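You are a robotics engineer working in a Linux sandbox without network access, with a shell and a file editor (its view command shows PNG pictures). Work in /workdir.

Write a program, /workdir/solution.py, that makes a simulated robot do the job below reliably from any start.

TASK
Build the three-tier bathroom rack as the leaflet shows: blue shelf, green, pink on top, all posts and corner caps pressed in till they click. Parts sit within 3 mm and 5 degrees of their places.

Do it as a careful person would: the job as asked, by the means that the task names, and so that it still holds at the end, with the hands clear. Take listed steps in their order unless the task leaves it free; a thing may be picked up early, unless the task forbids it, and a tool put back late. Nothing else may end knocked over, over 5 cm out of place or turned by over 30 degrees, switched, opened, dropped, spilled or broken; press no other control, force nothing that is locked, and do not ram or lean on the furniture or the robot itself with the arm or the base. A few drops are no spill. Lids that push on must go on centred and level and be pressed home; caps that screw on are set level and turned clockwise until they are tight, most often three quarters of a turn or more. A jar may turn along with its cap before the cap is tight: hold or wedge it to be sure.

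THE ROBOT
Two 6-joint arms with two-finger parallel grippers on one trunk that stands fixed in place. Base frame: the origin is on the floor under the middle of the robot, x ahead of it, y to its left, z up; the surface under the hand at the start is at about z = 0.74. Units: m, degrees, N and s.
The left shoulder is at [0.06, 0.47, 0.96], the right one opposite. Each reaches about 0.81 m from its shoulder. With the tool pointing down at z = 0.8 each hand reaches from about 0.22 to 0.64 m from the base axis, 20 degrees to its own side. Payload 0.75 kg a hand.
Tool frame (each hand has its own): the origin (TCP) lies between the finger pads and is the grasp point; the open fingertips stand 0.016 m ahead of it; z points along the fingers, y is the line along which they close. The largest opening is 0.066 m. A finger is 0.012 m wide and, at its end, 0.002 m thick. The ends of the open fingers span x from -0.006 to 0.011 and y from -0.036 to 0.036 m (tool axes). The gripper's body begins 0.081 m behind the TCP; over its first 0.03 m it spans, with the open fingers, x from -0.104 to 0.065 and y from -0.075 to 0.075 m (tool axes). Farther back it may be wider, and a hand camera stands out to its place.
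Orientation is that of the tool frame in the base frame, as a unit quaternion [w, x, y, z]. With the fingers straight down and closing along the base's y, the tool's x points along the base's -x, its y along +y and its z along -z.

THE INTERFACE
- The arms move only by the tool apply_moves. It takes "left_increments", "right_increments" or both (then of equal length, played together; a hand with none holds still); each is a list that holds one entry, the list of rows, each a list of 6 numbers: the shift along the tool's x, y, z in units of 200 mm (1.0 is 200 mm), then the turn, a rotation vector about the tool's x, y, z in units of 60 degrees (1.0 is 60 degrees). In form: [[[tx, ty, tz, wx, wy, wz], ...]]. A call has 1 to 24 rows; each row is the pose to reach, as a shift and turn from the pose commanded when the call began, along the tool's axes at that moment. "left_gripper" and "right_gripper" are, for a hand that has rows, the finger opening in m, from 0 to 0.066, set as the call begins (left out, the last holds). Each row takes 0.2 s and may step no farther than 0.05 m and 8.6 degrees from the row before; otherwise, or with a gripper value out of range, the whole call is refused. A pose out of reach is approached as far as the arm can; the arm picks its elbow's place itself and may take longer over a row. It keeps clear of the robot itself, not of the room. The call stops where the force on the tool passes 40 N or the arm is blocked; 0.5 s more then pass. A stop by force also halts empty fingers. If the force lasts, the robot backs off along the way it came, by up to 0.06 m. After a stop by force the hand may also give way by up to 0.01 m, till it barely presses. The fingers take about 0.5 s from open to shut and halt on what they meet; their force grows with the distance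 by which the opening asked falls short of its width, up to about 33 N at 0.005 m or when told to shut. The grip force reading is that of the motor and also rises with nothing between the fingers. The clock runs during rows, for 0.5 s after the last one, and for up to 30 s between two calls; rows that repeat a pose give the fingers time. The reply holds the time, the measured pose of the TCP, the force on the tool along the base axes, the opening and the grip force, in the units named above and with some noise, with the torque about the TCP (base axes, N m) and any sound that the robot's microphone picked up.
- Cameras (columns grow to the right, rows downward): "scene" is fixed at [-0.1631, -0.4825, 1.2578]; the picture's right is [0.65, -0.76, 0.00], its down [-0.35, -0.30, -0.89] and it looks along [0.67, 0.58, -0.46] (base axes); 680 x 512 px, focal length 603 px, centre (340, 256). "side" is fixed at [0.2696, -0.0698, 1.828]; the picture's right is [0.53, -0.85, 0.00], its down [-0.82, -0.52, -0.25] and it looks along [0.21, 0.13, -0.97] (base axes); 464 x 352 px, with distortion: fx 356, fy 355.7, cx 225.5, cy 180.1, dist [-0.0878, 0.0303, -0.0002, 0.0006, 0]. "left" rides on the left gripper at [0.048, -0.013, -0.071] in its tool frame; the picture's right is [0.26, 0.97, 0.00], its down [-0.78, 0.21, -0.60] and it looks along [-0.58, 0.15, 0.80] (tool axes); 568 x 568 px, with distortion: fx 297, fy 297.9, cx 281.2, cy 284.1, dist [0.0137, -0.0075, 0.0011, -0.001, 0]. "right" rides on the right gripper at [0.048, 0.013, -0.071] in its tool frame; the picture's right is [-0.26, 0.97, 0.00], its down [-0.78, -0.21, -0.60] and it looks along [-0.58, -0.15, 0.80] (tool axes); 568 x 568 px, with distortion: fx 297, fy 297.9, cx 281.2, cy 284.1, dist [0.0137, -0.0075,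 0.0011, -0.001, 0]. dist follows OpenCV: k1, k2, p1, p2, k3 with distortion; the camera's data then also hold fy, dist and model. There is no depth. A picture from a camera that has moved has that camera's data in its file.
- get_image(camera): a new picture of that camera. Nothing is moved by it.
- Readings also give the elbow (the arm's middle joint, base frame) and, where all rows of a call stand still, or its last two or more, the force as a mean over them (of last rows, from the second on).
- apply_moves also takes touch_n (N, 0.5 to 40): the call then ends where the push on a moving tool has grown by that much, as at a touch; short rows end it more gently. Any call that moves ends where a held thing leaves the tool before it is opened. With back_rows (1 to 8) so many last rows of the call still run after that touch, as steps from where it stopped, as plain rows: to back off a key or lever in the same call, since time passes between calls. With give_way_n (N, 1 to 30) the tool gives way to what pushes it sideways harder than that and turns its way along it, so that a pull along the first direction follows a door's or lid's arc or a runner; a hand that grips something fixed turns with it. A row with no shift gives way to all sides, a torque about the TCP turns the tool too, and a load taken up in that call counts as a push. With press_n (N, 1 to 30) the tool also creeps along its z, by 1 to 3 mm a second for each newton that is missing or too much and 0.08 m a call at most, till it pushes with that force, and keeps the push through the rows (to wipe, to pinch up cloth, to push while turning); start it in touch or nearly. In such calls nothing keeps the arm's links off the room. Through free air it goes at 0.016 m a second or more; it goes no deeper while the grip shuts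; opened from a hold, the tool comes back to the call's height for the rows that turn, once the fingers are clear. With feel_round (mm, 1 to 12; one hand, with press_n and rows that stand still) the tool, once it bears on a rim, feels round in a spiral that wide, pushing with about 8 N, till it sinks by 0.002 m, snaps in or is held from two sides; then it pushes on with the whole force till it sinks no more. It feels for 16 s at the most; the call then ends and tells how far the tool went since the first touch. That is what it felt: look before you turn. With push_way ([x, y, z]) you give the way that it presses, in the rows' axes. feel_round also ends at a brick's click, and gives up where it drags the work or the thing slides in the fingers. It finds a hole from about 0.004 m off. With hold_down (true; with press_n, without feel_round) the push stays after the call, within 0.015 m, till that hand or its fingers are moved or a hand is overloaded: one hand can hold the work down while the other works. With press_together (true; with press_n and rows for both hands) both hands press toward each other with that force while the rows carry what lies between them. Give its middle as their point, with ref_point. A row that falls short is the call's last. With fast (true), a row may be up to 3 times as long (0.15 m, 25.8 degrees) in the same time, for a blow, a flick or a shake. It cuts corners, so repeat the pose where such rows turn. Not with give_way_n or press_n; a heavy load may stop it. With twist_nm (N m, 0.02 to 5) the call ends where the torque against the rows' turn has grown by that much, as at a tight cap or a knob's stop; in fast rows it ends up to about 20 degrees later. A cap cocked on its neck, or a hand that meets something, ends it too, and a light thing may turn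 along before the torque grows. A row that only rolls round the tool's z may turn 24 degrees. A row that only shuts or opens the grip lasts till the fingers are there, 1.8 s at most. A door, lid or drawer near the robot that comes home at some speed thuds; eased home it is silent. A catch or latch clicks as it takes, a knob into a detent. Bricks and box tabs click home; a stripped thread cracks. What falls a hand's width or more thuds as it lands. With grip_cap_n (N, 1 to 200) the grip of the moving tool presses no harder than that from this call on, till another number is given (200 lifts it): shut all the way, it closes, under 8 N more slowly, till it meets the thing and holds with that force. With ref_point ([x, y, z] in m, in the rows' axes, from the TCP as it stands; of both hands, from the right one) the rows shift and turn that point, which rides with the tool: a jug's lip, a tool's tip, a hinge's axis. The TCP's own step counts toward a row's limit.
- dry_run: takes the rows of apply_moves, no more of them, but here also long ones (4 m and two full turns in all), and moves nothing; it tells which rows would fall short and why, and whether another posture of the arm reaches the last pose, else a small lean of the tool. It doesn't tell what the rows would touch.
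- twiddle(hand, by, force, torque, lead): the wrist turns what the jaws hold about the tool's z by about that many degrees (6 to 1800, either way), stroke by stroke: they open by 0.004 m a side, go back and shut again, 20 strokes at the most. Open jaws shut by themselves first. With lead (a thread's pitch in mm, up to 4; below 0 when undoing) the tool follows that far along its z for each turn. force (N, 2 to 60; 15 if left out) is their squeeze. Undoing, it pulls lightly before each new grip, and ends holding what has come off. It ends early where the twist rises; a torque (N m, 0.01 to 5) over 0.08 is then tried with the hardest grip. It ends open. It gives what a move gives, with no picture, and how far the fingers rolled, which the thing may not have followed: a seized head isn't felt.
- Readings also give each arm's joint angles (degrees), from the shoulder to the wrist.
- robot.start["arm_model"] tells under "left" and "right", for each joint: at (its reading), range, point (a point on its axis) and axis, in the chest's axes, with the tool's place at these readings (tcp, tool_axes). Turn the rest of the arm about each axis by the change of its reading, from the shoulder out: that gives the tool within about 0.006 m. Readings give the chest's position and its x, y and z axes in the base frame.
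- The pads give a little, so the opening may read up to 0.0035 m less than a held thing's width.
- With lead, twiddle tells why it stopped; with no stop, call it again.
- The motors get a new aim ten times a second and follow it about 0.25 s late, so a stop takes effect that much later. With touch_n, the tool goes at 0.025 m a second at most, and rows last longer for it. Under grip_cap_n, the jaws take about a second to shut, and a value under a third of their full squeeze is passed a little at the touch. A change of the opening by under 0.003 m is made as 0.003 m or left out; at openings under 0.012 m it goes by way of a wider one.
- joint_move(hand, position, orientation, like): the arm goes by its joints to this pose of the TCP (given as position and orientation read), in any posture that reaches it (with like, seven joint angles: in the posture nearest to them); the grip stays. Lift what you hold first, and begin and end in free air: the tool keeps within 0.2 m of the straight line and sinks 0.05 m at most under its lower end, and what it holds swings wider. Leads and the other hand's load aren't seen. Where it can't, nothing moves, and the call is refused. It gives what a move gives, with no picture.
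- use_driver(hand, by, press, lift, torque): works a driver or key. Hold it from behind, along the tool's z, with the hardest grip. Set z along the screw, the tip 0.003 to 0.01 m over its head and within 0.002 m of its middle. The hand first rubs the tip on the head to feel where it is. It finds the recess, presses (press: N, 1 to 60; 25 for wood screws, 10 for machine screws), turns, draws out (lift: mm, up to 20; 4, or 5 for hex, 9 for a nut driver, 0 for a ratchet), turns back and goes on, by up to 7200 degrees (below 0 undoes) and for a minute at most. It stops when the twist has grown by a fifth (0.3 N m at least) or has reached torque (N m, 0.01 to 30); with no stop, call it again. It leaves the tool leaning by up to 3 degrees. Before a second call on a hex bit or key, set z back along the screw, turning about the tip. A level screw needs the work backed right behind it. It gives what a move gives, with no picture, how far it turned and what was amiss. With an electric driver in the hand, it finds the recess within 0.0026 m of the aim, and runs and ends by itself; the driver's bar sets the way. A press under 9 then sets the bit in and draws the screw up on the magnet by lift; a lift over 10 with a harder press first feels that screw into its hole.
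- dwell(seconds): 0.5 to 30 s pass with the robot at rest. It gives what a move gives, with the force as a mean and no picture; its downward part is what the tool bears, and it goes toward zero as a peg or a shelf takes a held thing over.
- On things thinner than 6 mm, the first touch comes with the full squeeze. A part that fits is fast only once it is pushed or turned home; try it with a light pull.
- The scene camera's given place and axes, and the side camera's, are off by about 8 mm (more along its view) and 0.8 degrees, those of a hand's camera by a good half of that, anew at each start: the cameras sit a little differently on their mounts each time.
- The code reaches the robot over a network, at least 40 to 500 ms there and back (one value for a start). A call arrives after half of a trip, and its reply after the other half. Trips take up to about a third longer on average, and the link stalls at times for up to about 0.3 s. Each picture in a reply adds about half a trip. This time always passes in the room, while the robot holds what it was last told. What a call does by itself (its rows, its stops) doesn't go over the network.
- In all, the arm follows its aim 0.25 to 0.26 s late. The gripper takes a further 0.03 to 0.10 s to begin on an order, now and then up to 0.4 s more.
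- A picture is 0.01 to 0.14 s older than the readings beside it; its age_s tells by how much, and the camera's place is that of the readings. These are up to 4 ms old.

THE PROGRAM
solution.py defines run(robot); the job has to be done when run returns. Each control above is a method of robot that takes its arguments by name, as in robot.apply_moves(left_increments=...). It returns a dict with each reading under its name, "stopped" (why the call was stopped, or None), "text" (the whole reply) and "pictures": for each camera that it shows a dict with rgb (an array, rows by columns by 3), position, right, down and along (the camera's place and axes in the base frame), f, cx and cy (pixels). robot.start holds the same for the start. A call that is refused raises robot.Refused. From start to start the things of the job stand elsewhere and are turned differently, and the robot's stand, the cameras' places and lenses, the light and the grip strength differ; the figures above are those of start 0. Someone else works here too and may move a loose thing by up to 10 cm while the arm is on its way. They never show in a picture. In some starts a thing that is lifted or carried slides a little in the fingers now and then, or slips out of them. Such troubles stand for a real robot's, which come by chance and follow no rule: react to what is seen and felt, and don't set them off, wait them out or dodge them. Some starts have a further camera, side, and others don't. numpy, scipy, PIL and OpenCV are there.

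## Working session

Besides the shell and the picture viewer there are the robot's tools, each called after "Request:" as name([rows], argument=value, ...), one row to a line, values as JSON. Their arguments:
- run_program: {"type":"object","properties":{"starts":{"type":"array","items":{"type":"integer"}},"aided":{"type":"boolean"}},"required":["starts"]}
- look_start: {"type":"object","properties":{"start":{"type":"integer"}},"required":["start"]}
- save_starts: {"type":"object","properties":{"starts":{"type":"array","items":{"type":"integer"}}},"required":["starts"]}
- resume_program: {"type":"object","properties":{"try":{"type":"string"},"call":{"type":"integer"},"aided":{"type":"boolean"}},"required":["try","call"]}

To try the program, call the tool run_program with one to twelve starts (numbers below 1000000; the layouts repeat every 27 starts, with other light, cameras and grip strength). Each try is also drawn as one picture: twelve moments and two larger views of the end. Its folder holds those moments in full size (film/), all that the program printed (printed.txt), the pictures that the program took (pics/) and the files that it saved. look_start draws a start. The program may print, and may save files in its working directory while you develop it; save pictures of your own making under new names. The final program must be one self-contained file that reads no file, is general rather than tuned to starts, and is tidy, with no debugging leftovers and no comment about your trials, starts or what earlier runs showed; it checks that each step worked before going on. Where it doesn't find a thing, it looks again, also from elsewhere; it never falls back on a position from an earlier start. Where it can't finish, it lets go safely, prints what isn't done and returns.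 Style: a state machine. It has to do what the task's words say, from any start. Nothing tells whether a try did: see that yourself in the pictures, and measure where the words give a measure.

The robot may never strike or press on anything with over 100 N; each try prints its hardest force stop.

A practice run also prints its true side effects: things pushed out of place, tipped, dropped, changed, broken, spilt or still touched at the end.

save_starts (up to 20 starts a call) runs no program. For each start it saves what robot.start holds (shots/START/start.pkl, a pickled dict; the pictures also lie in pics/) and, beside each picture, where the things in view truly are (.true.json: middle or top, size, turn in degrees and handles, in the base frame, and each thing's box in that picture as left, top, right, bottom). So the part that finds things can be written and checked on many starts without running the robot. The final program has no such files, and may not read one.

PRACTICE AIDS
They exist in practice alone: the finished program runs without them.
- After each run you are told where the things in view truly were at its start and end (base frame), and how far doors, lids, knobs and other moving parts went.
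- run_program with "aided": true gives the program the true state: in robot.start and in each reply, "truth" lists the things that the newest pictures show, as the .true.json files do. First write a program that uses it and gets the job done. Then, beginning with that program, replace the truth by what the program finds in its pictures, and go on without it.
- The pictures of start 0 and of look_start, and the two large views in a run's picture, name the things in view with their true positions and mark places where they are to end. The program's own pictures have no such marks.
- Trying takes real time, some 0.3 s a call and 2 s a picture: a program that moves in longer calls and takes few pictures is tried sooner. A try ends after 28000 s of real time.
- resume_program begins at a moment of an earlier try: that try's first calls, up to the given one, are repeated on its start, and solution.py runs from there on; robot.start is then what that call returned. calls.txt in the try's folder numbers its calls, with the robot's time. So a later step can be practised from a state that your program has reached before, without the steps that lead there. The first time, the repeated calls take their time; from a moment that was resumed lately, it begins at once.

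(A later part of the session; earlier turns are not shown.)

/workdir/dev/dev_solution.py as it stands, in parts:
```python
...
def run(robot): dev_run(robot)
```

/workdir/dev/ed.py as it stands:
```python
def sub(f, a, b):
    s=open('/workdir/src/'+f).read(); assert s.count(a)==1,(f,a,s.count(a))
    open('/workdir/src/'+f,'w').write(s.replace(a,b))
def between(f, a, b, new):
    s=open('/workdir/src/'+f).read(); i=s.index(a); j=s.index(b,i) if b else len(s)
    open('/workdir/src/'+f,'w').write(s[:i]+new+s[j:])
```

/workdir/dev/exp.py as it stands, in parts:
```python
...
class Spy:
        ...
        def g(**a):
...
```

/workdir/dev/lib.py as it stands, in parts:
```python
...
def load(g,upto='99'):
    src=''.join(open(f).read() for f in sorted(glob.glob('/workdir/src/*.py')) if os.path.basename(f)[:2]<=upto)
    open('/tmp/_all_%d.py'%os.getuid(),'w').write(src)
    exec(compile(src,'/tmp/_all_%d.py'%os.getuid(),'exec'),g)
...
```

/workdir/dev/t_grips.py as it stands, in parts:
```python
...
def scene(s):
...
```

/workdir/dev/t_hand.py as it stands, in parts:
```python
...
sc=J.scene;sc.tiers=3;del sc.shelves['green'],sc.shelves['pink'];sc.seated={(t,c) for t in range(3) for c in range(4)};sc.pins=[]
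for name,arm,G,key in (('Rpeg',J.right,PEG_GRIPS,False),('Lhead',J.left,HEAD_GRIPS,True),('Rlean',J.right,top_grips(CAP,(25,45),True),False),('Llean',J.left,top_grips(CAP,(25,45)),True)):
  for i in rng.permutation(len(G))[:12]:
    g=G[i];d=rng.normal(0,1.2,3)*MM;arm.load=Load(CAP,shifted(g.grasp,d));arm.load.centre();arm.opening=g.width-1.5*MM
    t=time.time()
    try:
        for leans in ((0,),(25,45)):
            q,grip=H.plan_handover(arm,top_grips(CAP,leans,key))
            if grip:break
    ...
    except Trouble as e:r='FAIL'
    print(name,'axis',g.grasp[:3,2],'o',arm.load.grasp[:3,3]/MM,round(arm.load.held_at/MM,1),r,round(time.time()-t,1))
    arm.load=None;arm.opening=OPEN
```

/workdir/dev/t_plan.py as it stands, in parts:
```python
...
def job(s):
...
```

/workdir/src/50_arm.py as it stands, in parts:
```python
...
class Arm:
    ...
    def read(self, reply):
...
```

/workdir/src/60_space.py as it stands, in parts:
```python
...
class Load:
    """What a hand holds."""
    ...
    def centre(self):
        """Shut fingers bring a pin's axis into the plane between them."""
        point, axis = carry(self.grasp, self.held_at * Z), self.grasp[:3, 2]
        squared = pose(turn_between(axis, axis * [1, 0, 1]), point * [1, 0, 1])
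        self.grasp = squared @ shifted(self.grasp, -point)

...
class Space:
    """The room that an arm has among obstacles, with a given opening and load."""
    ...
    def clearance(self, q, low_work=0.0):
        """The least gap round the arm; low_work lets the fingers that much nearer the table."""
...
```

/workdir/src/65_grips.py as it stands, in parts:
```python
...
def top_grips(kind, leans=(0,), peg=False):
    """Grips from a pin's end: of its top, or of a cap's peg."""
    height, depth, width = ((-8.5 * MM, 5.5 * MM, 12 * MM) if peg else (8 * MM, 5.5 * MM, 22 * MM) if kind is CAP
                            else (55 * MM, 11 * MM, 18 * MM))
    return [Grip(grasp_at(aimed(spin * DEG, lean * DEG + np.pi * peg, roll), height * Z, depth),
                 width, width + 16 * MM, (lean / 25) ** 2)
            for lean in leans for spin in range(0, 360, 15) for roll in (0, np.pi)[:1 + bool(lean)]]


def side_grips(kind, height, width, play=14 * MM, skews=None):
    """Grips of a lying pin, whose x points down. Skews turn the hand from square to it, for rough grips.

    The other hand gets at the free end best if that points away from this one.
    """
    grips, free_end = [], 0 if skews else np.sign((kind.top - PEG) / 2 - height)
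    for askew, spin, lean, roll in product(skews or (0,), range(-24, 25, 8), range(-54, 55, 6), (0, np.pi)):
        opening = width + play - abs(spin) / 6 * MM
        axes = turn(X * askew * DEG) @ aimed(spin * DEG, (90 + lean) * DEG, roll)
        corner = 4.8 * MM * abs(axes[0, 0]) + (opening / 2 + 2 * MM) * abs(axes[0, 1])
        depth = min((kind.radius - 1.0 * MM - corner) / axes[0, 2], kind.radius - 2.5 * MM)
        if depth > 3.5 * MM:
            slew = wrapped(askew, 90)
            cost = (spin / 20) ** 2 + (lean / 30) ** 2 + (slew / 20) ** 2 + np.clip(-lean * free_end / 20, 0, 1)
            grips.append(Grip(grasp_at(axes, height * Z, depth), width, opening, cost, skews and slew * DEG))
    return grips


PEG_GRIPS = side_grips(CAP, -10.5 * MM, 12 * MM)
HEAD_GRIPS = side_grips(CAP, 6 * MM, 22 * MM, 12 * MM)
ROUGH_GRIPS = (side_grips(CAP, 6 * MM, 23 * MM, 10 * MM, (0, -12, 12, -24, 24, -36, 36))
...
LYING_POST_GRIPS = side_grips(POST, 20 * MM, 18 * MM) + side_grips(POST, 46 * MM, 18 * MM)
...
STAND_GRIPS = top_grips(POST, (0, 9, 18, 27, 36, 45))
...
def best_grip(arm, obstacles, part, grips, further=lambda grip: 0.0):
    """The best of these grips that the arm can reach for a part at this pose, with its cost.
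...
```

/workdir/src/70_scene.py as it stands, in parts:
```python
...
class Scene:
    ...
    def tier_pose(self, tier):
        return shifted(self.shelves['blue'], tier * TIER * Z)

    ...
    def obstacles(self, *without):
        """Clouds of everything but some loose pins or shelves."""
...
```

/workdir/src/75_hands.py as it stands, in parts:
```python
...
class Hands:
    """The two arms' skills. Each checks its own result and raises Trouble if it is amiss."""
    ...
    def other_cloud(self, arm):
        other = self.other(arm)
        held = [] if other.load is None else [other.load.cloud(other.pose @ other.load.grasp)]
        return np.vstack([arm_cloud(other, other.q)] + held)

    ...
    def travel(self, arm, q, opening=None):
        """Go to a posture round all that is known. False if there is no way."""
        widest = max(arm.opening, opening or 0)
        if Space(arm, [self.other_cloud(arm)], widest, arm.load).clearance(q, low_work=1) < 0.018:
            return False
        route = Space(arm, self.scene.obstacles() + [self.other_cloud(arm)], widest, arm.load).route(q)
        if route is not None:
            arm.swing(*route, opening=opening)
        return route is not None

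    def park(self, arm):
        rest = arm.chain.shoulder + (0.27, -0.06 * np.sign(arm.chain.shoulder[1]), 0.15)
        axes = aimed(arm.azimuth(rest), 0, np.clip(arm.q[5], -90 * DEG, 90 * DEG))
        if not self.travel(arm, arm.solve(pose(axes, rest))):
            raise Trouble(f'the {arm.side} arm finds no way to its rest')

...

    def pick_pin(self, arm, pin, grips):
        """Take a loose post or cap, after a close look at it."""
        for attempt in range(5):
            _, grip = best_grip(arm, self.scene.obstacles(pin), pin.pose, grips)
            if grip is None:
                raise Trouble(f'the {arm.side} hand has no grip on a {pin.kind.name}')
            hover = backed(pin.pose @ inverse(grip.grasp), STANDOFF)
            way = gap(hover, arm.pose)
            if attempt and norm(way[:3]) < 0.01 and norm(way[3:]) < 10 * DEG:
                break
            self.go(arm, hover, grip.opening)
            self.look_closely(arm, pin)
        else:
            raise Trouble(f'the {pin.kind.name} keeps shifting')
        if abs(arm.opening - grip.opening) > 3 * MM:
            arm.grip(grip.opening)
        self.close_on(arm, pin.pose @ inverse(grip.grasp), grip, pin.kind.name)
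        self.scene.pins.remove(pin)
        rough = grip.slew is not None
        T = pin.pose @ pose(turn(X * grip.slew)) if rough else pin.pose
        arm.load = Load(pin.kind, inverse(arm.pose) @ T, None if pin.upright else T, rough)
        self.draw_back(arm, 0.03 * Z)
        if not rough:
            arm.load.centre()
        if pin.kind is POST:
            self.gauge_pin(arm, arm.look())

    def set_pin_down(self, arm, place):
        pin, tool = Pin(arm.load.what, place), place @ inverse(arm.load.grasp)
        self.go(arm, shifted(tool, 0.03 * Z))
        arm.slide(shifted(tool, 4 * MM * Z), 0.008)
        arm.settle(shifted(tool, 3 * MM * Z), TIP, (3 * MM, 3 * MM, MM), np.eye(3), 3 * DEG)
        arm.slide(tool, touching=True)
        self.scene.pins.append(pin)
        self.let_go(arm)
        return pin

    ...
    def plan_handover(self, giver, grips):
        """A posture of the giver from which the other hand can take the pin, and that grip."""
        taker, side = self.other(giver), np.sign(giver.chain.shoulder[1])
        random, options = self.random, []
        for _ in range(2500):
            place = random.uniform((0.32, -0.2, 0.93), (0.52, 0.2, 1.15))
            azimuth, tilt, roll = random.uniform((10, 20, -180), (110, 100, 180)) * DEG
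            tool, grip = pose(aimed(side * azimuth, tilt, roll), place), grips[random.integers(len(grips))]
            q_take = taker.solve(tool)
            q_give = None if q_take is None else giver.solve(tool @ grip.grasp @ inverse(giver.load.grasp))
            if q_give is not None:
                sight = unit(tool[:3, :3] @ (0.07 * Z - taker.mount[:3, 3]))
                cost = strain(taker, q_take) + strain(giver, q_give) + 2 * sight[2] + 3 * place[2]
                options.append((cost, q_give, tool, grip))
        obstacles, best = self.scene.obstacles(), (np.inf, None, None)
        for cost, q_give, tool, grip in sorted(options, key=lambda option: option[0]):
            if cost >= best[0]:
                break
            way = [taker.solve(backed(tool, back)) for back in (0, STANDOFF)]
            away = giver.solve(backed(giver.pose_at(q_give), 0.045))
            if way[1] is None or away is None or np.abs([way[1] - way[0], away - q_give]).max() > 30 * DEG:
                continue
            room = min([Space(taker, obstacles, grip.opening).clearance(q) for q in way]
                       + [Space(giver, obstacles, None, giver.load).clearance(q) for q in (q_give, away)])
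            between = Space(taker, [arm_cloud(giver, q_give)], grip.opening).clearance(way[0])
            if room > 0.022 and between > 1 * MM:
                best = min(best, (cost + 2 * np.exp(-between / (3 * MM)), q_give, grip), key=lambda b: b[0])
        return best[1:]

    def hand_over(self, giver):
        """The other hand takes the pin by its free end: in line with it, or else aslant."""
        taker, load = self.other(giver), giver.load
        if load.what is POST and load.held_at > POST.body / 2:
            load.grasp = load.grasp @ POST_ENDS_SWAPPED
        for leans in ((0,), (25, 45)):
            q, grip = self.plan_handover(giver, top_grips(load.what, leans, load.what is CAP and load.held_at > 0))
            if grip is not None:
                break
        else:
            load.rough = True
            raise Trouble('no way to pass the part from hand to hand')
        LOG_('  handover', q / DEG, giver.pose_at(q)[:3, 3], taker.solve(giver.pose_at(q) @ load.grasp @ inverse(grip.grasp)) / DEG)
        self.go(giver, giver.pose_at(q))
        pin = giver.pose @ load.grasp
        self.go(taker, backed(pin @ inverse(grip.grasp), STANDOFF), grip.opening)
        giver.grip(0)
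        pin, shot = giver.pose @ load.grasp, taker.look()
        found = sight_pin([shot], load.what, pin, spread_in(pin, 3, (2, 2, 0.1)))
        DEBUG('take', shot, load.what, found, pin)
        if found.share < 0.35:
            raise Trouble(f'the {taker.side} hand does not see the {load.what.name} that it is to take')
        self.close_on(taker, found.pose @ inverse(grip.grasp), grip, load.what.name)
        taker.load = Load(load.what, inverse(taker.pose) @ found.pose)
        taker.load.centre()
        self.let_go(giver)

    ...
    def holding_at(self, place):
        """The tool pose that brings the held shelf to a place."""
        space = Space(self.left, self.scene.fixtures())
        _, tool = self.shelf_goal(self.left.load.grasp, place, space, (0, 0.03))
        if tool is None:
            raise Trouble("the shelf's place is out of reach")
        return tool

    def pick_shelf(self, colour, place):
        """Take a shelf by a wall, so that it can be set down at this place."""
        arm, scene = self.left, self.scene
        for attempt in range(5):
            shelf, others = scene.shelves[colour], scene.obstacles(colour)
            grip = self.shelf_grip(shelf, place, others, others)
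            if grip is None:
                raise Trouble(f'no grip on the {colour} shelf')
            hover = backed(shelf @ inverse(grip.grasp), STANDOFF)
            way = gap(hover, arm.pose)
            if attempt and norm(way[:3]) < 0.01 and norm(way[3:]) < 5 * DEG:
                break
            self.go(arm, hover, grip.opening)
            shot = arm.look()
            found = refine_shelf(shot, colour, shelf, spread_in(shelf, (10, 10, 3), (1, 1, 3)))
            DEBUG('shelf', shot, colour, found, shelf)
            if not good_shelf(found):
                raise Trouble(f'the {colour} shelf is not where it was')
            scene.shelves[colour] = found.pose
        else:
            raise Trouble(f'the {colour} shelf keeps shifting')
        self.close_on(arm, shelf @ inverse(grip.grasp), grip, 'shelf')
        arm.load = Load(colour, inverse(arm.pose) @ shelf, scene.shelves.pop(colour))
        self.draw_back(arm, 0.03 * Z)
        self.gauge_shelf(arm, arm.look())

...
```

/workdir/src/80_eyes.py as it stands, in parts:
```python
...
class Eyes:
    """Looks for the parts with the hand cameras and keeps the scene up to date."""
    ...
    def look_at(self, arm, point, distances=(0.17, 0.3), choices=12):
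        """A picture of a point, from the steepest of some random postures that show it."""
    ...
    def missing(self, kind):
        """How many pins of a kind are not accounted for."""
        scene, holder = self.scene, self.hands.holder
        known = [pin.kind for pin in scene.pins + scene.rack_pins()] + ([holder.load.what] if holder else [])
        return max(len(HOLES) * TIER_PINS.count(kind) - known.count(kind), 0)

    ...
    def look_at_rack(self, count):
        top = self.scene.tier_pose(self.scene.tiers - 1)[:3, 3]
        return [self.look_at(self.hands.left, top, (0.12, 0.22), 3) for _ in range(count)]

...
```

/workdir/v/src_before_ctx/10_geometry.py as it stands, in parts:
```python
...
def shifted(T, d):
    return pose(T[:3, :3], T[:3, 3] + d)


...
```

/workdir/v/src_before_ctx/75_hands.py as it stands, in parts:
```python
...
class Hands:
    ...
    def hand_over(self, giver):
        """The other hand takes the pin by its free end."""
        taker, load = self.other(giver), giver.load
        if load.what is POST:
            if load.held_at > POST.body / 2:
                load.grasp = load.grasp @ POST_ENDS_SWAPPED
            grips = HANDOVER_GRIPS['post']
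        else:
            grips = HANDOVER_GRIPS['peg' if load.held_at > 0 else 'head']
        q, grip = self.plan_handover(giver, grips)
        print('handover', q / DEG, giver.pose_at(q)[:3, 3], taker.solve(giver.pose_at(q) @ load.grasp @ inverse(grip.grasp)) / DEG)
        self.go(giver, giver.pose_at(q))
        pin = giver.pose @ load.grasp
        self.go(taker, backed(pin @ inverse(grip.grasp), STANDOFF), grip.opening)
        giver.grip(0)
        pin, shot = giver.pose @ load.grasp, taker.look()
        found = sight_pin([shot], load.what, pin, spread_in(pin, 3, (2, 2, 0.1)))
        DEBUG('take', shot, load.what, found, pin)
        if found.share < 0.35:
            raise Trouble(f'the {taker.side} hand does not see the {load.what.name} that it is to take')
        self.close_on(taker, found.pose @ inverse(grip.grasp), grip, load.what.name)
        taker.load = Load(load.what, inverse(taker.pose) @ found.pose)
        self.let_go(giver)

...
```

```bash
cd /workdir/dev && python - <<'EOF'
from ed import *
sub('65_grips.py',"(-8.5 * MM, 5.5 * MM, 12 * MM) if peg","(-9.5 * MM, 5.5 * MM, 12 * MM) if peg")
sub('65_grips.py',"The other hand gets at the free end best if that points away from this one.","The other hand gets at the free end only if that doesn't point back toward this one.")
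sub('65_grips.py',"if depth > 3.5 * MM:","if depth > 3.5 * MM and lean * free_end >= 0:")
sub('65_grips.py',"(lean / 30) ** 2 + (slew / 20) ** 2 + np.clip(-lean * free_end / 20, 0, 1)","((lean - 10 * free_end) / 30) ** 2 + (slew / 20) ** 2")
sub('65_grips.py',"HEAD_GRIPS = side_grips(CAP, 6 * MM,","HEAD_GRIPS = side_grips(CAP, 7 * MM,")
sub('75_hands.py',"between > 1 * MM","between > 0")
sub('75_hands.py','''        for leans in ((0,), (25, 45)):
            q, grip = self.plan_handover(giver, top_grips(load.what, leans, load.what is CAP and load.held_at > 0))
            if grip is not None:
                break
        else:
''','''        q, grip = self.plan_handover(giver, top_grips(load.what, peg=load.what is CAP and load.held_at > 0))
        if grip is None:
''')
sub('75_hands.py',"by its free end: in line with it, or else aslant.","by its free end.")
s=open('t_hand.py').read()
s=s.replace(",('Rlean',J.right,top_grips(CAP,(25,45),True),False),('Llean',J.left,top_grips(CAP,(25,45)),True)",",('Rpost',J.right,LYING_POST_GRIPS,False),('Lpost',J.left,LYING_POST_GRIPS,False),('Rstand',J.right,STAND_GRIPS,False),('Lstand',J.left,STAND_GRIPS,False)").replace("((0,),(25,45))","((0,),)").replace("top_grips(CAP,leans,key)","top_grips(K,leans,key)")
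s=s.replace("arm.load=Load(CAP,shifted(g.grasp,d));arm.load.centre();","K=POST if name[1:] in('post','stand') else CAP;arm.load=Load(K,shifted(g.grasp,d));arm.load.centre();arm.load.grasp=arm.load.grasp@(POST_ENDS_SWAPPED if arm.load.held_at>.033 else np.eye(4));")
s=s.replace("[:12]","[:30 if name[1:] in('peg','head') else 14]")
s=s.replace("    print(name,","    if r=='FAIL' or r[1]<1.2:print(name,").replace("    arm.load=None","    arm.load=None")
open('t_hand.py','w').write(s)
EOF
(python t_hand.py 5 > /tmp/a.txt & python t_hand.py 0 > /tmp/b.txt; wait; cat /tmp/a.txt; echo; cat /tmp/b.txt) | sed 's/np.float64//;s/array//'
```

```text
Lhead axis [ 1.  0. -0.] o [-1.89 -0.    7.04] 4.9 (0, (0.7), ([ 0.39, -0.1 ,  1.01])) 2.0
Lhead axis [ 0.99  0.   -0.1 ] o [-4.76 -0.    8.68] 7.6 (0, (1.1), ([ 0.49, -0.06,  0.97])) 1.7
Lhead axis [ 1.  0. -0.] o [-3.12 -0.    6.76] 6.1 (0, (0.7), ([ 0.36, -0.17,  0.93])) 2.3

Lhead axis [ 1.  0. -0.] o [-1.89 -0.    7.04] 4.9 (0, (0.7), ([ 0.39, -0.1 ,  1.01])) 2.0
Lhead axis [ 1.  0. -0.] o [-3.12 -0.    6.76] 6.1 (0, (0.7), ([ 0.36, -0.17,  0.93])) 2.3
```

```bash
cd /workdir/dev && cat > t_mock.py <<'EOF'
from t_plan import *
V=len(sys.argv)>1 and sys.argv[1]=='-v'
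lib.LOG_=(lambda *a:print(*a) if a[0].startswith('   ') else 0) if V else lambda *a:0
lib.DEBUG=lambda *a:0
class S:
    def __init__(s,arm):s.arm=arm;s.tool=arm.pose
def follow(s,path,touching=False,opening=None):
    s.q=path[-1].copy();s.command=s.q.copy()
    if opening is not None:s.opening=opening
def grip(s,o):
    s.opening=o if o>0 else (s.opening if s.load else getattr(s,'w',0));return s.opening
Arm.follow=follow;Arm.grip=grip;Arm.look=lambda s:S(s);Arm.press=lambda *a:True
_close=Hands.close_on
def close_on(s,arm,tool,g,what):arm.w=g.width-1.3*MM;_close(s,arm,tool,g,what);arm.w=0
Hands.close_on=close_on
lib.sight_pin=lambda shots,kind,T,*a:Fit(T,None,100,100)
lib.refine_shelf=lambda shot,c,T,*a:Fit(T,None,100,100)
Hands.sight_tier=lambda s,shot,tier:s.scene.tier_pose(tier)
Hands.peep_past_shelf=lambda s,shot:shifted(s.holding_at(s.scene.tier_pose(s.scene.tiers)),.04*Z)
def survey(s):
    if s.missing(CAP) or s.missing(POST):print('  lost')
Eyes.survey=survey;Eyes.inspect=lambda s:s.look_at_rack(3)
lib.past_load=lambda s:s
Eyes.find_again=lambda s,arm,pin:[s.look_at(arm,pin.middle,(.14,.22),6) for _ in range(3)]
ims=[]
for s in map(int,sys.argv[1+V:]):
    J=job(s);seq=[];t=time.time()
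    lib.STATE=lambda j,st:0
    for name in('pick_pin','hand_over','wipe','pick_shelf','set_pin_down'):
        def wrap(f,name):
            def g(*a):
                if name=='pick_pin':
                    c=best_grip(a[0],J.scene.obstacles(a[1]),a[1].pose,a[2])[0]
                    seq.append(f"{a[0].side[0].upper()}{a[1].kind.name[0]}{'~' if a[2] is ROUGH_GRIPS else ''}{c:.1f}")
                else:seq.append({'hand_over':'h','wipe':'WIPE','pick_shelf':'['+str(a[0])[0]+']','set_pin_down':'down'}[name])
                return f(*a)
            return g
        setattr(J.hands,name,wrap(getattr(J.hands,name),name))
    lib.print=lambda *a:seq.append('<'+' '.join(map(str,a))+'>')
    J.hands.park(J.left);J.hands.park(J.right)
    J.run(J.choose_site)
    print(s,round(time.time()-t),' '.join(seq).replace(' h','h'),flush=True)
EOF
(OMP_NUM_THREADS=1 timeout 570 python t_mock.py $(seq 0 2 26) > /tmp/a.txt 2>&1 & OMP_NUM_THREADS=1 timeout 570 python t_mock.py $(seq 1 2 25) >/tmp/b.txt 2>&1; wait; cat /tmp/a.txt /tmp/b.txt | cut -c1-700)
```

```text
0 32 [b] Rp0.3h Rp0.2h Rp0.4h Rp0.4h [g] Rp0.5h Rp0.6h Rp0.9h Rp1.5h [p] Rc0.2h Rc0.2h Rc0.2h Rc0.2h <The rack is built.>
2 38 [b] Rp0.3h Rp0.2h Rp0.3h Rp0.2h [g] Rp0.3h Rp0.3h Rp0.3h Rp0.5h [p] Rc0.4h Rc0.2h Rc0.4h Rc1.6h <The rack is built.>
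4 50 [b] Lc~1.9 down Lp0.2 Lp0.3 Lp0.5 Rp0.4h [g] Rp0.4h Rp0.5h Rp1.0h Lp0.5hh [p] Rc0.4h Rc0.3h Rc1.5h Lc1.3hh <The rack is built.>
6 141 [g] [b] Rp0.3h WIPE Rp0.2h Rp0.4h Rp0.4h [g] Rp0.4h Rp0.4h Rp0.7h Rp0.9h Rc~2.8 down [p] Rc0.1h Rc0.3h Rc0.5h <fetch_pin: no cap is within reach> <fetch_pin: no cap is within reach> <fetch_pin: no cap is within reach> <fetch_pin: no cap is within reach> <fetch_pin: no cap is within reach> <fetch_pin: no cap is within reach> <fetch_pin: no cap is within reach> <fetch_pin: no cap is within reach> <Not finished: 3 of 3 shelves are in place, and 11 of 12 posts and caps are pressed in.>
8 42 [b] Rp0.3h Rp0.3h Rp0.4h Rp0.4h [g] Rp0.5h Rp0.6h Rp0.6h Rp1.1h Rc~2.6 down [p] Rc0.1h Rc0.3h Rc0.4h Rc1.0h <The rack is built.>
10 77 [b] Rc~2.9 down Rp0.2h Rp0.2h Lc~4.3 down Rp0.3h Rp0.3h [g] Rp0.2h Rp0.3h Rp0.3h Rc~1.7 down Rp0.3h [p] Rc0.3h Rc0.2h Rc0.3h Rc0.3h <The rack is built.>
12 58 Lc~0.2 down Rc~2.6 down Lp0.3 Rp0.3h Rp0.3h Rp0.4h [g] Rp0.5h Rp0.7h Rp1.4h Lp0.3hh [p] Rc0.3h Rc0.4h Lc0.1hh Lc0.7hh <The rack is built.>
14 41 [b] Lc~0.6 down Rc~0.6 down Rp0.2h Rp0.3h Rp0.4h Rp0.5h [g] Rp0.5h Rp0.8h Rp0.8h Rp1.5h [p] Rc0.2h Rc0.2h Rc0.2h Rc0.3h <The rack is built.>
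16 62 [b] Rc~1.0 down Rc~1.0 down Rc~2.1 down Rp0.2h Rp0.3h Rp0.2h Rp0.3h [g] Rp0.2h Rp0.3h Rp0.2h Rp0.4h [p] Rc0.3h Rc0.3h Rc0.3h Rc0.9h <The rack is built.>
1 42 [b] Lc~2.3 down Rc~1.5 down Lp0.4 Rp0.2h Rp0.3h Rp0.3h [g] Rp0.4h Rp0.4h Rp0.6h Rp1.5h [p] Rc0.3h Rc0.2h Rc0.4h Rc0.5h <The rack is built.>
3 68 [b] Rc~2.5 down Rc~1.0 down Rp0.2h Rp0.3h Rp0.3h Rp0.4h [g] Rp0.5h Rp0.9h Rp0.9h Rp1.6h [p] Rc0.4h Rc0.3h Rc0.7h Rc1.0h <The rack is built.>
5 49 Rp0.2h Rc~2.7 down Rp0.1h Rp0.4h Rp0.2h [g] Rp0.4h Rp0.3h Rp0.4h Rp0.6h [p] Rc0.3h Rc0.2h Rc0.4h Lc0.4hh <The rack is built.>
7 51 [b] Rc~0.5 down Rp0.2h <seat_pin: the left arm finds no way> <seat_pin: the left arm finds no way> <seat_pin: the left arm finds no way> <seat_pin: the left arm finds no way> <seat_pin: the left arm finds no way> Rp0.2h Rp0.3h Rp0.3h [g] Rp0.5h <seat_pin: the left arm finds no way> <seat_pin: the left arm finds no way> <seat_pin: the left arm finds no way> <seat_pin: the left arm finds no way> Rp0.5h Rp0.6h Rp1.1h [p] Rc0.3h <seat_pin: the left arm finds no way> <seat_pin: the left arm finds no way> <seat_pin: the left arm finds no way> <seat_pin: the left arm finds no way> Rc0.3h Rc0.5h Lc0.4hh <The rack is built.>
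9 43 [b] Rp0.3h Rp0.2h Rp0.4h Rp0.4h [g] Rp0.5h Rp0.5h Rp0.6h Rc~2.8 down Rp1.0h [p] Rc0.3h Rc0.3h Rc0.3h Rc0.6h <The rack is built.>
11 78 [b] Lc~1.6 down Lp0.3 Rp0.2h Rp0.3h Rp0.4h [g] Rp0.2h Rp0.2h Rp0.2h Rp0.5h [p] Rc0.3h Rc0.3h Rc0.6h Lc1.4hh <The rack is built.>
13 50 [b] Lc~0.7 down Rp0.3h Rp0.4h Rp0.3h Rp0.3h [g] Rp0.4h Rp0.3h Rp0.4h Rp0.4h [p] Rc0.3h Rc0.4h Lc0.2hh Lc0.5hh <The rack is built.>
15 68 [b] Lc~1.3 down <decide: the left arm finds no way> down Rp0.2h Rp0.3h Rp0.4h Rp0.3h <seat_pin: the left arm finds no way> <seat_pin: the left arm finds no way> <seat_pin: the left arm finds no way> <seat_pin: the left arm finds no way> <seat_pin: the left arm finds no way> <seat_pin: the left arm finds no way> <seat_pin: the left arm finds no way> <seat_pin: the left arm finds no way> down <Not finished: 1 of 3 shelves are in place, and 3 of 12 posts and caps are pressed in.>
17 45 [g] [b] Rc~0.9 down Rp0.2h Rp0.2h Rp0.3h Rp0.2h [g] Rp0.3h Rp0.4h Rp0.6h Rp0.9h [p] Rc0.3h Rc0.2h Rc0.4h Rc1.8h <The rack is built.>
19 41 [g] [b] Rp0.2h Rp0.4h Rp0.3h Rp0.4h [g] Rp0.5h Rp0.5h Rp0.8h Rp1.5h [p] Rc0.3h Rc0.2h Rc0.3h Lc0.3hh <The rack is built.>
```

```bash
cd /workdir/dev && python - <<'EOF'
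from ed import *
sub('75_hands.py','''        if Space(arm, [self.other_cloud(arm)], widest, arm.load).clearance(q, low_work=1) < 0.018:
            return False
''','''        alone, beside = (Space(arm, clouds, widest, arm.load).clearance(q) for clouds in ([], [self.other_cloud(arm)]))
        if beside < min(alone, 0.018):
            return False
''')
EOF
(OMP_NUM_THREADS=1 timeout 570 python t_mock.py 18 20 22 24 26 > /tmp/a.txt 2>&1 & OMP_NUM_THREADS=1 timeout 570 python t_mock.py 7 15 21 23 25 >/tmp/b.txt 2>&1; wait; cat /tmp/a.txt /tmp/b.txt | sed -E 's/(<[^>]*> )\1+/\1x.. /g'| cut -c1-700)
```

```text
18 130 [b] Lp0.7 Rp0.3h Rp0.4h Rp0.4h [g] Rp0.4h Rp0.6hh WIPEh Rp1.0h Rp1.5h [p] Rc0.3h Lc0.2hh Lc0.4hh <fetch_pin: no cap is within reach> x.. <Not finished: 3 of 3 shelves are in place, and 11 of 12 posts and caps are pressed in.>
20 57 [b] Lc~0.8 down Rp0.3h Rp0.2h Rp0.4h Rp0.3h [g] Rp0.4h Rp0.4h Rp0.6h Rp0.9h [p] Rc0.4h Rc0.5h Rc0.5h Lc0.2hh <The rack is built.>
22 32 [b] Rp0.4h Rp0.4h Rp0.6h Rp0.8h [g] Rp0.9h Rp1.5h Rp1.5h Rp2.6h [p] Rc0.3h Rc0.2h Rc0.2h Rc0.3h <The rack is built.>
24 131 [b] Rp0.2h Rp0.2h Rp0.3h Rp0.2h [g] Rp0.3h Rp0.3h Rp0.4h Rp0.7h [p] Rc0.5h Rc0.2h Rc0.5h <fetch_pin: no cap is within reach> x.. <Not finished: 3 of 3 shelves are in place, and 11 of 12 posts and caps are pressed in.>
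26 40 [b] Rp0.3h Rp0.3h Rp0.4h Rp0.4h [g] Rp0.4h Rc~3.2 down Rp0.3h Rp0.5h Rp0.9h [p] Rc0.3h Rc0.2h Rc0.3h Rc0.2h <The rack is built.>
7 40 [b] Rc~0.5 down Rp0.2h Rp0.3h Rp0.4h Rp0.3h [g] Rp0.4h Rp0.5h Rp0.6h Rp1.1h [p] Rc0.3h Rc0.3h Rc0.5h Rc0.8h <The rack is built.>
15 86 [b] Lc~1.3 down Rp0.2h Rp0.2h Rp0.3h Rp0.3h [g] Rp0.4h Rp0.2h Rp0.2h Rp0.3h [p] Rc0.4h Rc0.3h Rc0.5h Rc1.8h <The rack is built.>
21 81 [b] Lc~1.7 down Rp0.3h Rp0.4h Rp0.4h Rp0.4h [g] Rp0.5h Rp0.5h Rp0.9h Rp1.5h [p] Rc0.3h Rc0.2h Rc0.2h Rc~5.3 down Rc0.1h <The rack is built.>
23 35 [b] Rp0.2h Rp0.3h Rp0.2h Rp0.3h [g] Rp0.3h Rp0.2h Rp0.3h Rp0.3h [p] Rc0.3h Rc0.2h Rc0.3h Rc1.4h <The rack is built.>
25 50 [g] [b] Rc~1.9 down Rp0.2h Rp0.3h Rp0.3h Rp0.3h [g] Rp0.3h Rp0.2h Rp0.3h Rp0.2h [p] Rc0.3h Rc0.2h Rc0.5h Rc0.3h <The rack is built.>
```

```bash
cd /workdir; wc -l src/*.py dev/*.py; df -h . | tail -1; ls runs | tail -8
```

```text
    17 src/00_header.py
   100 src/10_geometry.py
    92 src/20_parts.py
   362 src/30_vision.py
    85 src/40_chain.py
    41 src/45_hand.py
   214 src/50_arm.py
    66 src/55_calibration.py
   176 src/60_space.py
   108 src/65_grips.py
    83 src/70_scene.py
   133 src/72_chart.py
   429 src/75_hands.py
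   220 src/80_eyes.py
   213 src/85_plans.py
   191 src/90_job.py
    32 dev/base0.py
    72 dev/base1.py
    20 dev/colstat.py
     7 dev/crop.py
     3 dev/dev_solution.py
     6 dev/ed.py
    20 dev/errfit.py
    42 dev/errfit2.py
    64 dev/exp.py
    12 dev/fing.py
    38 dev/fing2.py
    30 dev/fitshelf.py
    35 dev/kin0.py
    27 dev/lay.py
    27 dev/lib.py
    28 dev/meas.py
    23 dev/mkscenes.py
    12 dev/mont.py
    17 dev/summ.py
    12 dev/t_24.py
    21 dev/t_cal.py
    22 dev/t_cal2.py
    30 dev/t_capv.py
     7 dev/t_dbg.py
    21 dev/t_far.py
     9 dev/t_grey.py
    44 dev/t_grips.py
    24 dev/t_hand.py
    16 dev/t_hue.py
    20 dev/t_hyst.py
    15 dev/t_hyst2.py
    18 dev/t_layers.py
    13 dev/t_look.py
    14 dev/t_map.py
    42 dev/t_mock.py
    23 dev/t_ortho.py
    28 dev/t_pin.py
    45 dev/t_plan.py
    11 dev/t_site.py
     6 dev/t_tmp.py
    11 dev/tau.py
   108 dev/vis0.py
  3605 total
/dev/vda        252G  4.7G   77G   6% /
024_start6
024_start8
025_start12
025_start15
025_start24
025_start5
026_start0
026_start5
```

```bash
cd /workdir; cat src/90_job.py
```

```text
# ------------------------------------------------------- the state machine

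MOST_STEPS = 500
MOST_SETBACKS = 7       # in a row, with nothing added to the rack
MOST_DETOURS = 16       # caps moved or raked


class Job:
    """Each state does one step and returns the next state."""

    def __init__(self, robot):
        self.hands = Hands(robot)
        self.scene, self.left, self.right = self.hands.scene, self.hands.left, self.hands.right
        self.eyes, self.planner = Eyes(self.hands), Planner(self.hands)
        self.setbacks = self.detours = 0
        self.shelf_move = None      # a shelf that is to be moved, and its place

    def run(self, state):
        for _ in range(MOST_STEPS):
            progress = self.scene.tiers + len(self.scene.clicked)
            try:
                STATE(self, state)
                state = state()
            except Trouble as trouble:
                print(f'{state.__name__}: {trouble}')
                self.count_setbacks(self.setbacks + 1)
                state = self.recover
            if state is None:
                return
            if self.scene.tiers + len(self.scene.clicked) > progress:
                self.count_setbacks(0)
            if self.setbacks > MOST_SETBACKS:
                break
        self.give_up()

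    def count_setbacks(self, count):
        self.setbacks = count
        for arm in (self.left, self.right):
            arm.whim = self.hands.random.normal(0, 0.15 * np.clip(count - 1, 0, 3), 6)

    @property
    def tier(self):
        """The tier that is getting its pins."""
        return self.scene.tiers - 1

    def corners_not_in(self, done):
        return [corner for corner in range(len(HOLES)) if (self.tier, corner) not in done]

    # Finding out

    def calibrate(self):
        self.hands.park(self.right)
        self.eyes.find_shelves()
        self.eyes.calibrate()
        return self.survey

    def survey(self):
        self.eyes.survey()
        return self.choose_site

    def choose_site(self):
        self.shelf_move = self.planner.choose_site() if self.scene.tiers == 1 else None
        return self.decide if self.shelf_move is None else self.clear_place

    def decide(self):
        self.planner.site = self.scene.shelves['blue']
        if self.hands.holder is not None:
            return self.pass_pin
        if self.corners_not_in(self.scene.clicked) != self.corners_not_in(self.scene.seated):
            return self.press_pin
        if self.detours < MOST_DETOURS and self.move_pin(self.planner.pin_to_move()):
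            return self.decide
        if self.corners_not_in(self.scene.seated):
            return self.fetch_pin
        return self.add_shelf if self.scene.tiers < len(COLOURS) else self.inspect

    # Making room

    def move_pin(self, way, *reserved):
        """Put an awkward pin in a better place. False if there is none to move."""
        if way is None:
            return False
        pin, arm, grips = way
        self.detours += 1
        self.hands.pick_pin(arm, pin, grips)
        self.eyes.find_again(arm, self.hands.set_pin_down(arm, self.planner.resting_place(arm, *reserved)))
        return True

    def clear_place(self):
        if self.left.load is not None:
            self.hands.hand_over(self.left)
        blocking = self.planner.in_the_way(self.shelf_move[1])
        if not blocking:
            return self.move_shelf
        if self.right.load is not None:
            self.put_away(self.right)
            return self.survey
        if not self.move_pin(self.planner.pin_to_move(blocking), self.shelf_move[1]):
            raise Trouble('the place for a shelf cannot be cleared')
        return self.clear_place

    def move_shelf(self):
        colour, place = self.shelf_move
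        self.hands.pick_shelf(colour, place)
        self.hands.set_shelf_down(place)
        return self.choose_site

    def rake(self, cap, arm):
        self.detours += 1
        if arm.load is None:
            self.hands.hand_over(self.hands.holder)
        stroke = self.planner.stroke(cap, [arm])
        if stroke is not None:
            self.hands.wipe(cap, *stroke)
            self.eyes.find_again(arm, cap)

    # Building

    def fetch_pin(self):
        kind = TIER_PINS[self.tier]
        way = self.planner.next_pin(kind, self.planner.direct_ways)
        if way is not None:
            pin, arm, grips = way
            self.hands.pick_pin(arm, pin, grips)
            return self.pass_pin
        if not self.move_pin(self.planner.next_pin(kind, self.planner.any_ways)):
            raise Trouble(f'no {kind.name} is within reach')
        return self.decide

    def pass_pin(self):
        holder = self.hands.holder
        stranded = holder.load.what is POST and holder.load.in_line and self.detours < MOST_DETOURS and (
            self.planner.cap_to_rake())
        if stranded:
            self.rake(*stranded)
        elif holder is self.left and holder.load.in_line:
            return self.seat_pin
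        else:
            self.hands.hand_over(holder)
        return self.pass_pin

    def seat_pin(self):
        self.hands.seat_pin(self.tier, self.corners_not_in(self.scene.seated)[0])
        return self.decide

    def press_pin(self):
        _, corner = min(self.scene.seated - self.scene.clicked)
        self.hands.press_home(self.tier, corner)
        return self.decide

    def add_shelf(self):
        self.hands.pick_shelf(COLOURS[self.scene.tiers], self.scene.tier_pose(self.scene.tiers))
        self.hands.seat_shelf()
        return self.decide

    def inspect(self):
        self.eyes.inspect()
        for arm in (self.left, self.right):
            self.hands.park(arm)
        print('The rack is built.')

    # When something is amiss

    def recover(self):
        for arm in sorted((self.left, self.right), key=lambda arm: arm.load is not None):
            self.hands.get_clear(arm)
        holder = self.hands.holder
        if holder is not None and (holder.load.rough or holder.load.what in COLOURS):
            self.put_away(holder)
        return self.survey if self.right.calibrated else self.calibrate

    def give_up(self):
        for arm, step in product((self.left, self.right), (self.hands.get_clear, self.put_away, self.hands.park)):
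            try:
                step(arm)
            except Trouble as trouble:
                print(f'give_up: {trouble}')
        scene = self.scene
        print(f'Not finished: {scene.tiers} of {len(COLOURS)} shelves are in place, and {len(scene.clicked)} '
              f'of {len(HOLES) * len(TIER_PINS)} posts and caps are pressed in.')

    def put_away(self, arm):
        if arm.load is not None and arm.load.what in COLOURS:
            self.hands.set_shelf_down(arm.load.rest)
        elif arm.load is not None:
            self.hands.set_pin_down(arm, self.planner.resting_place(arm))


def run(robot):
    job = Job(robot)
    job.run(job.calibrate)
```

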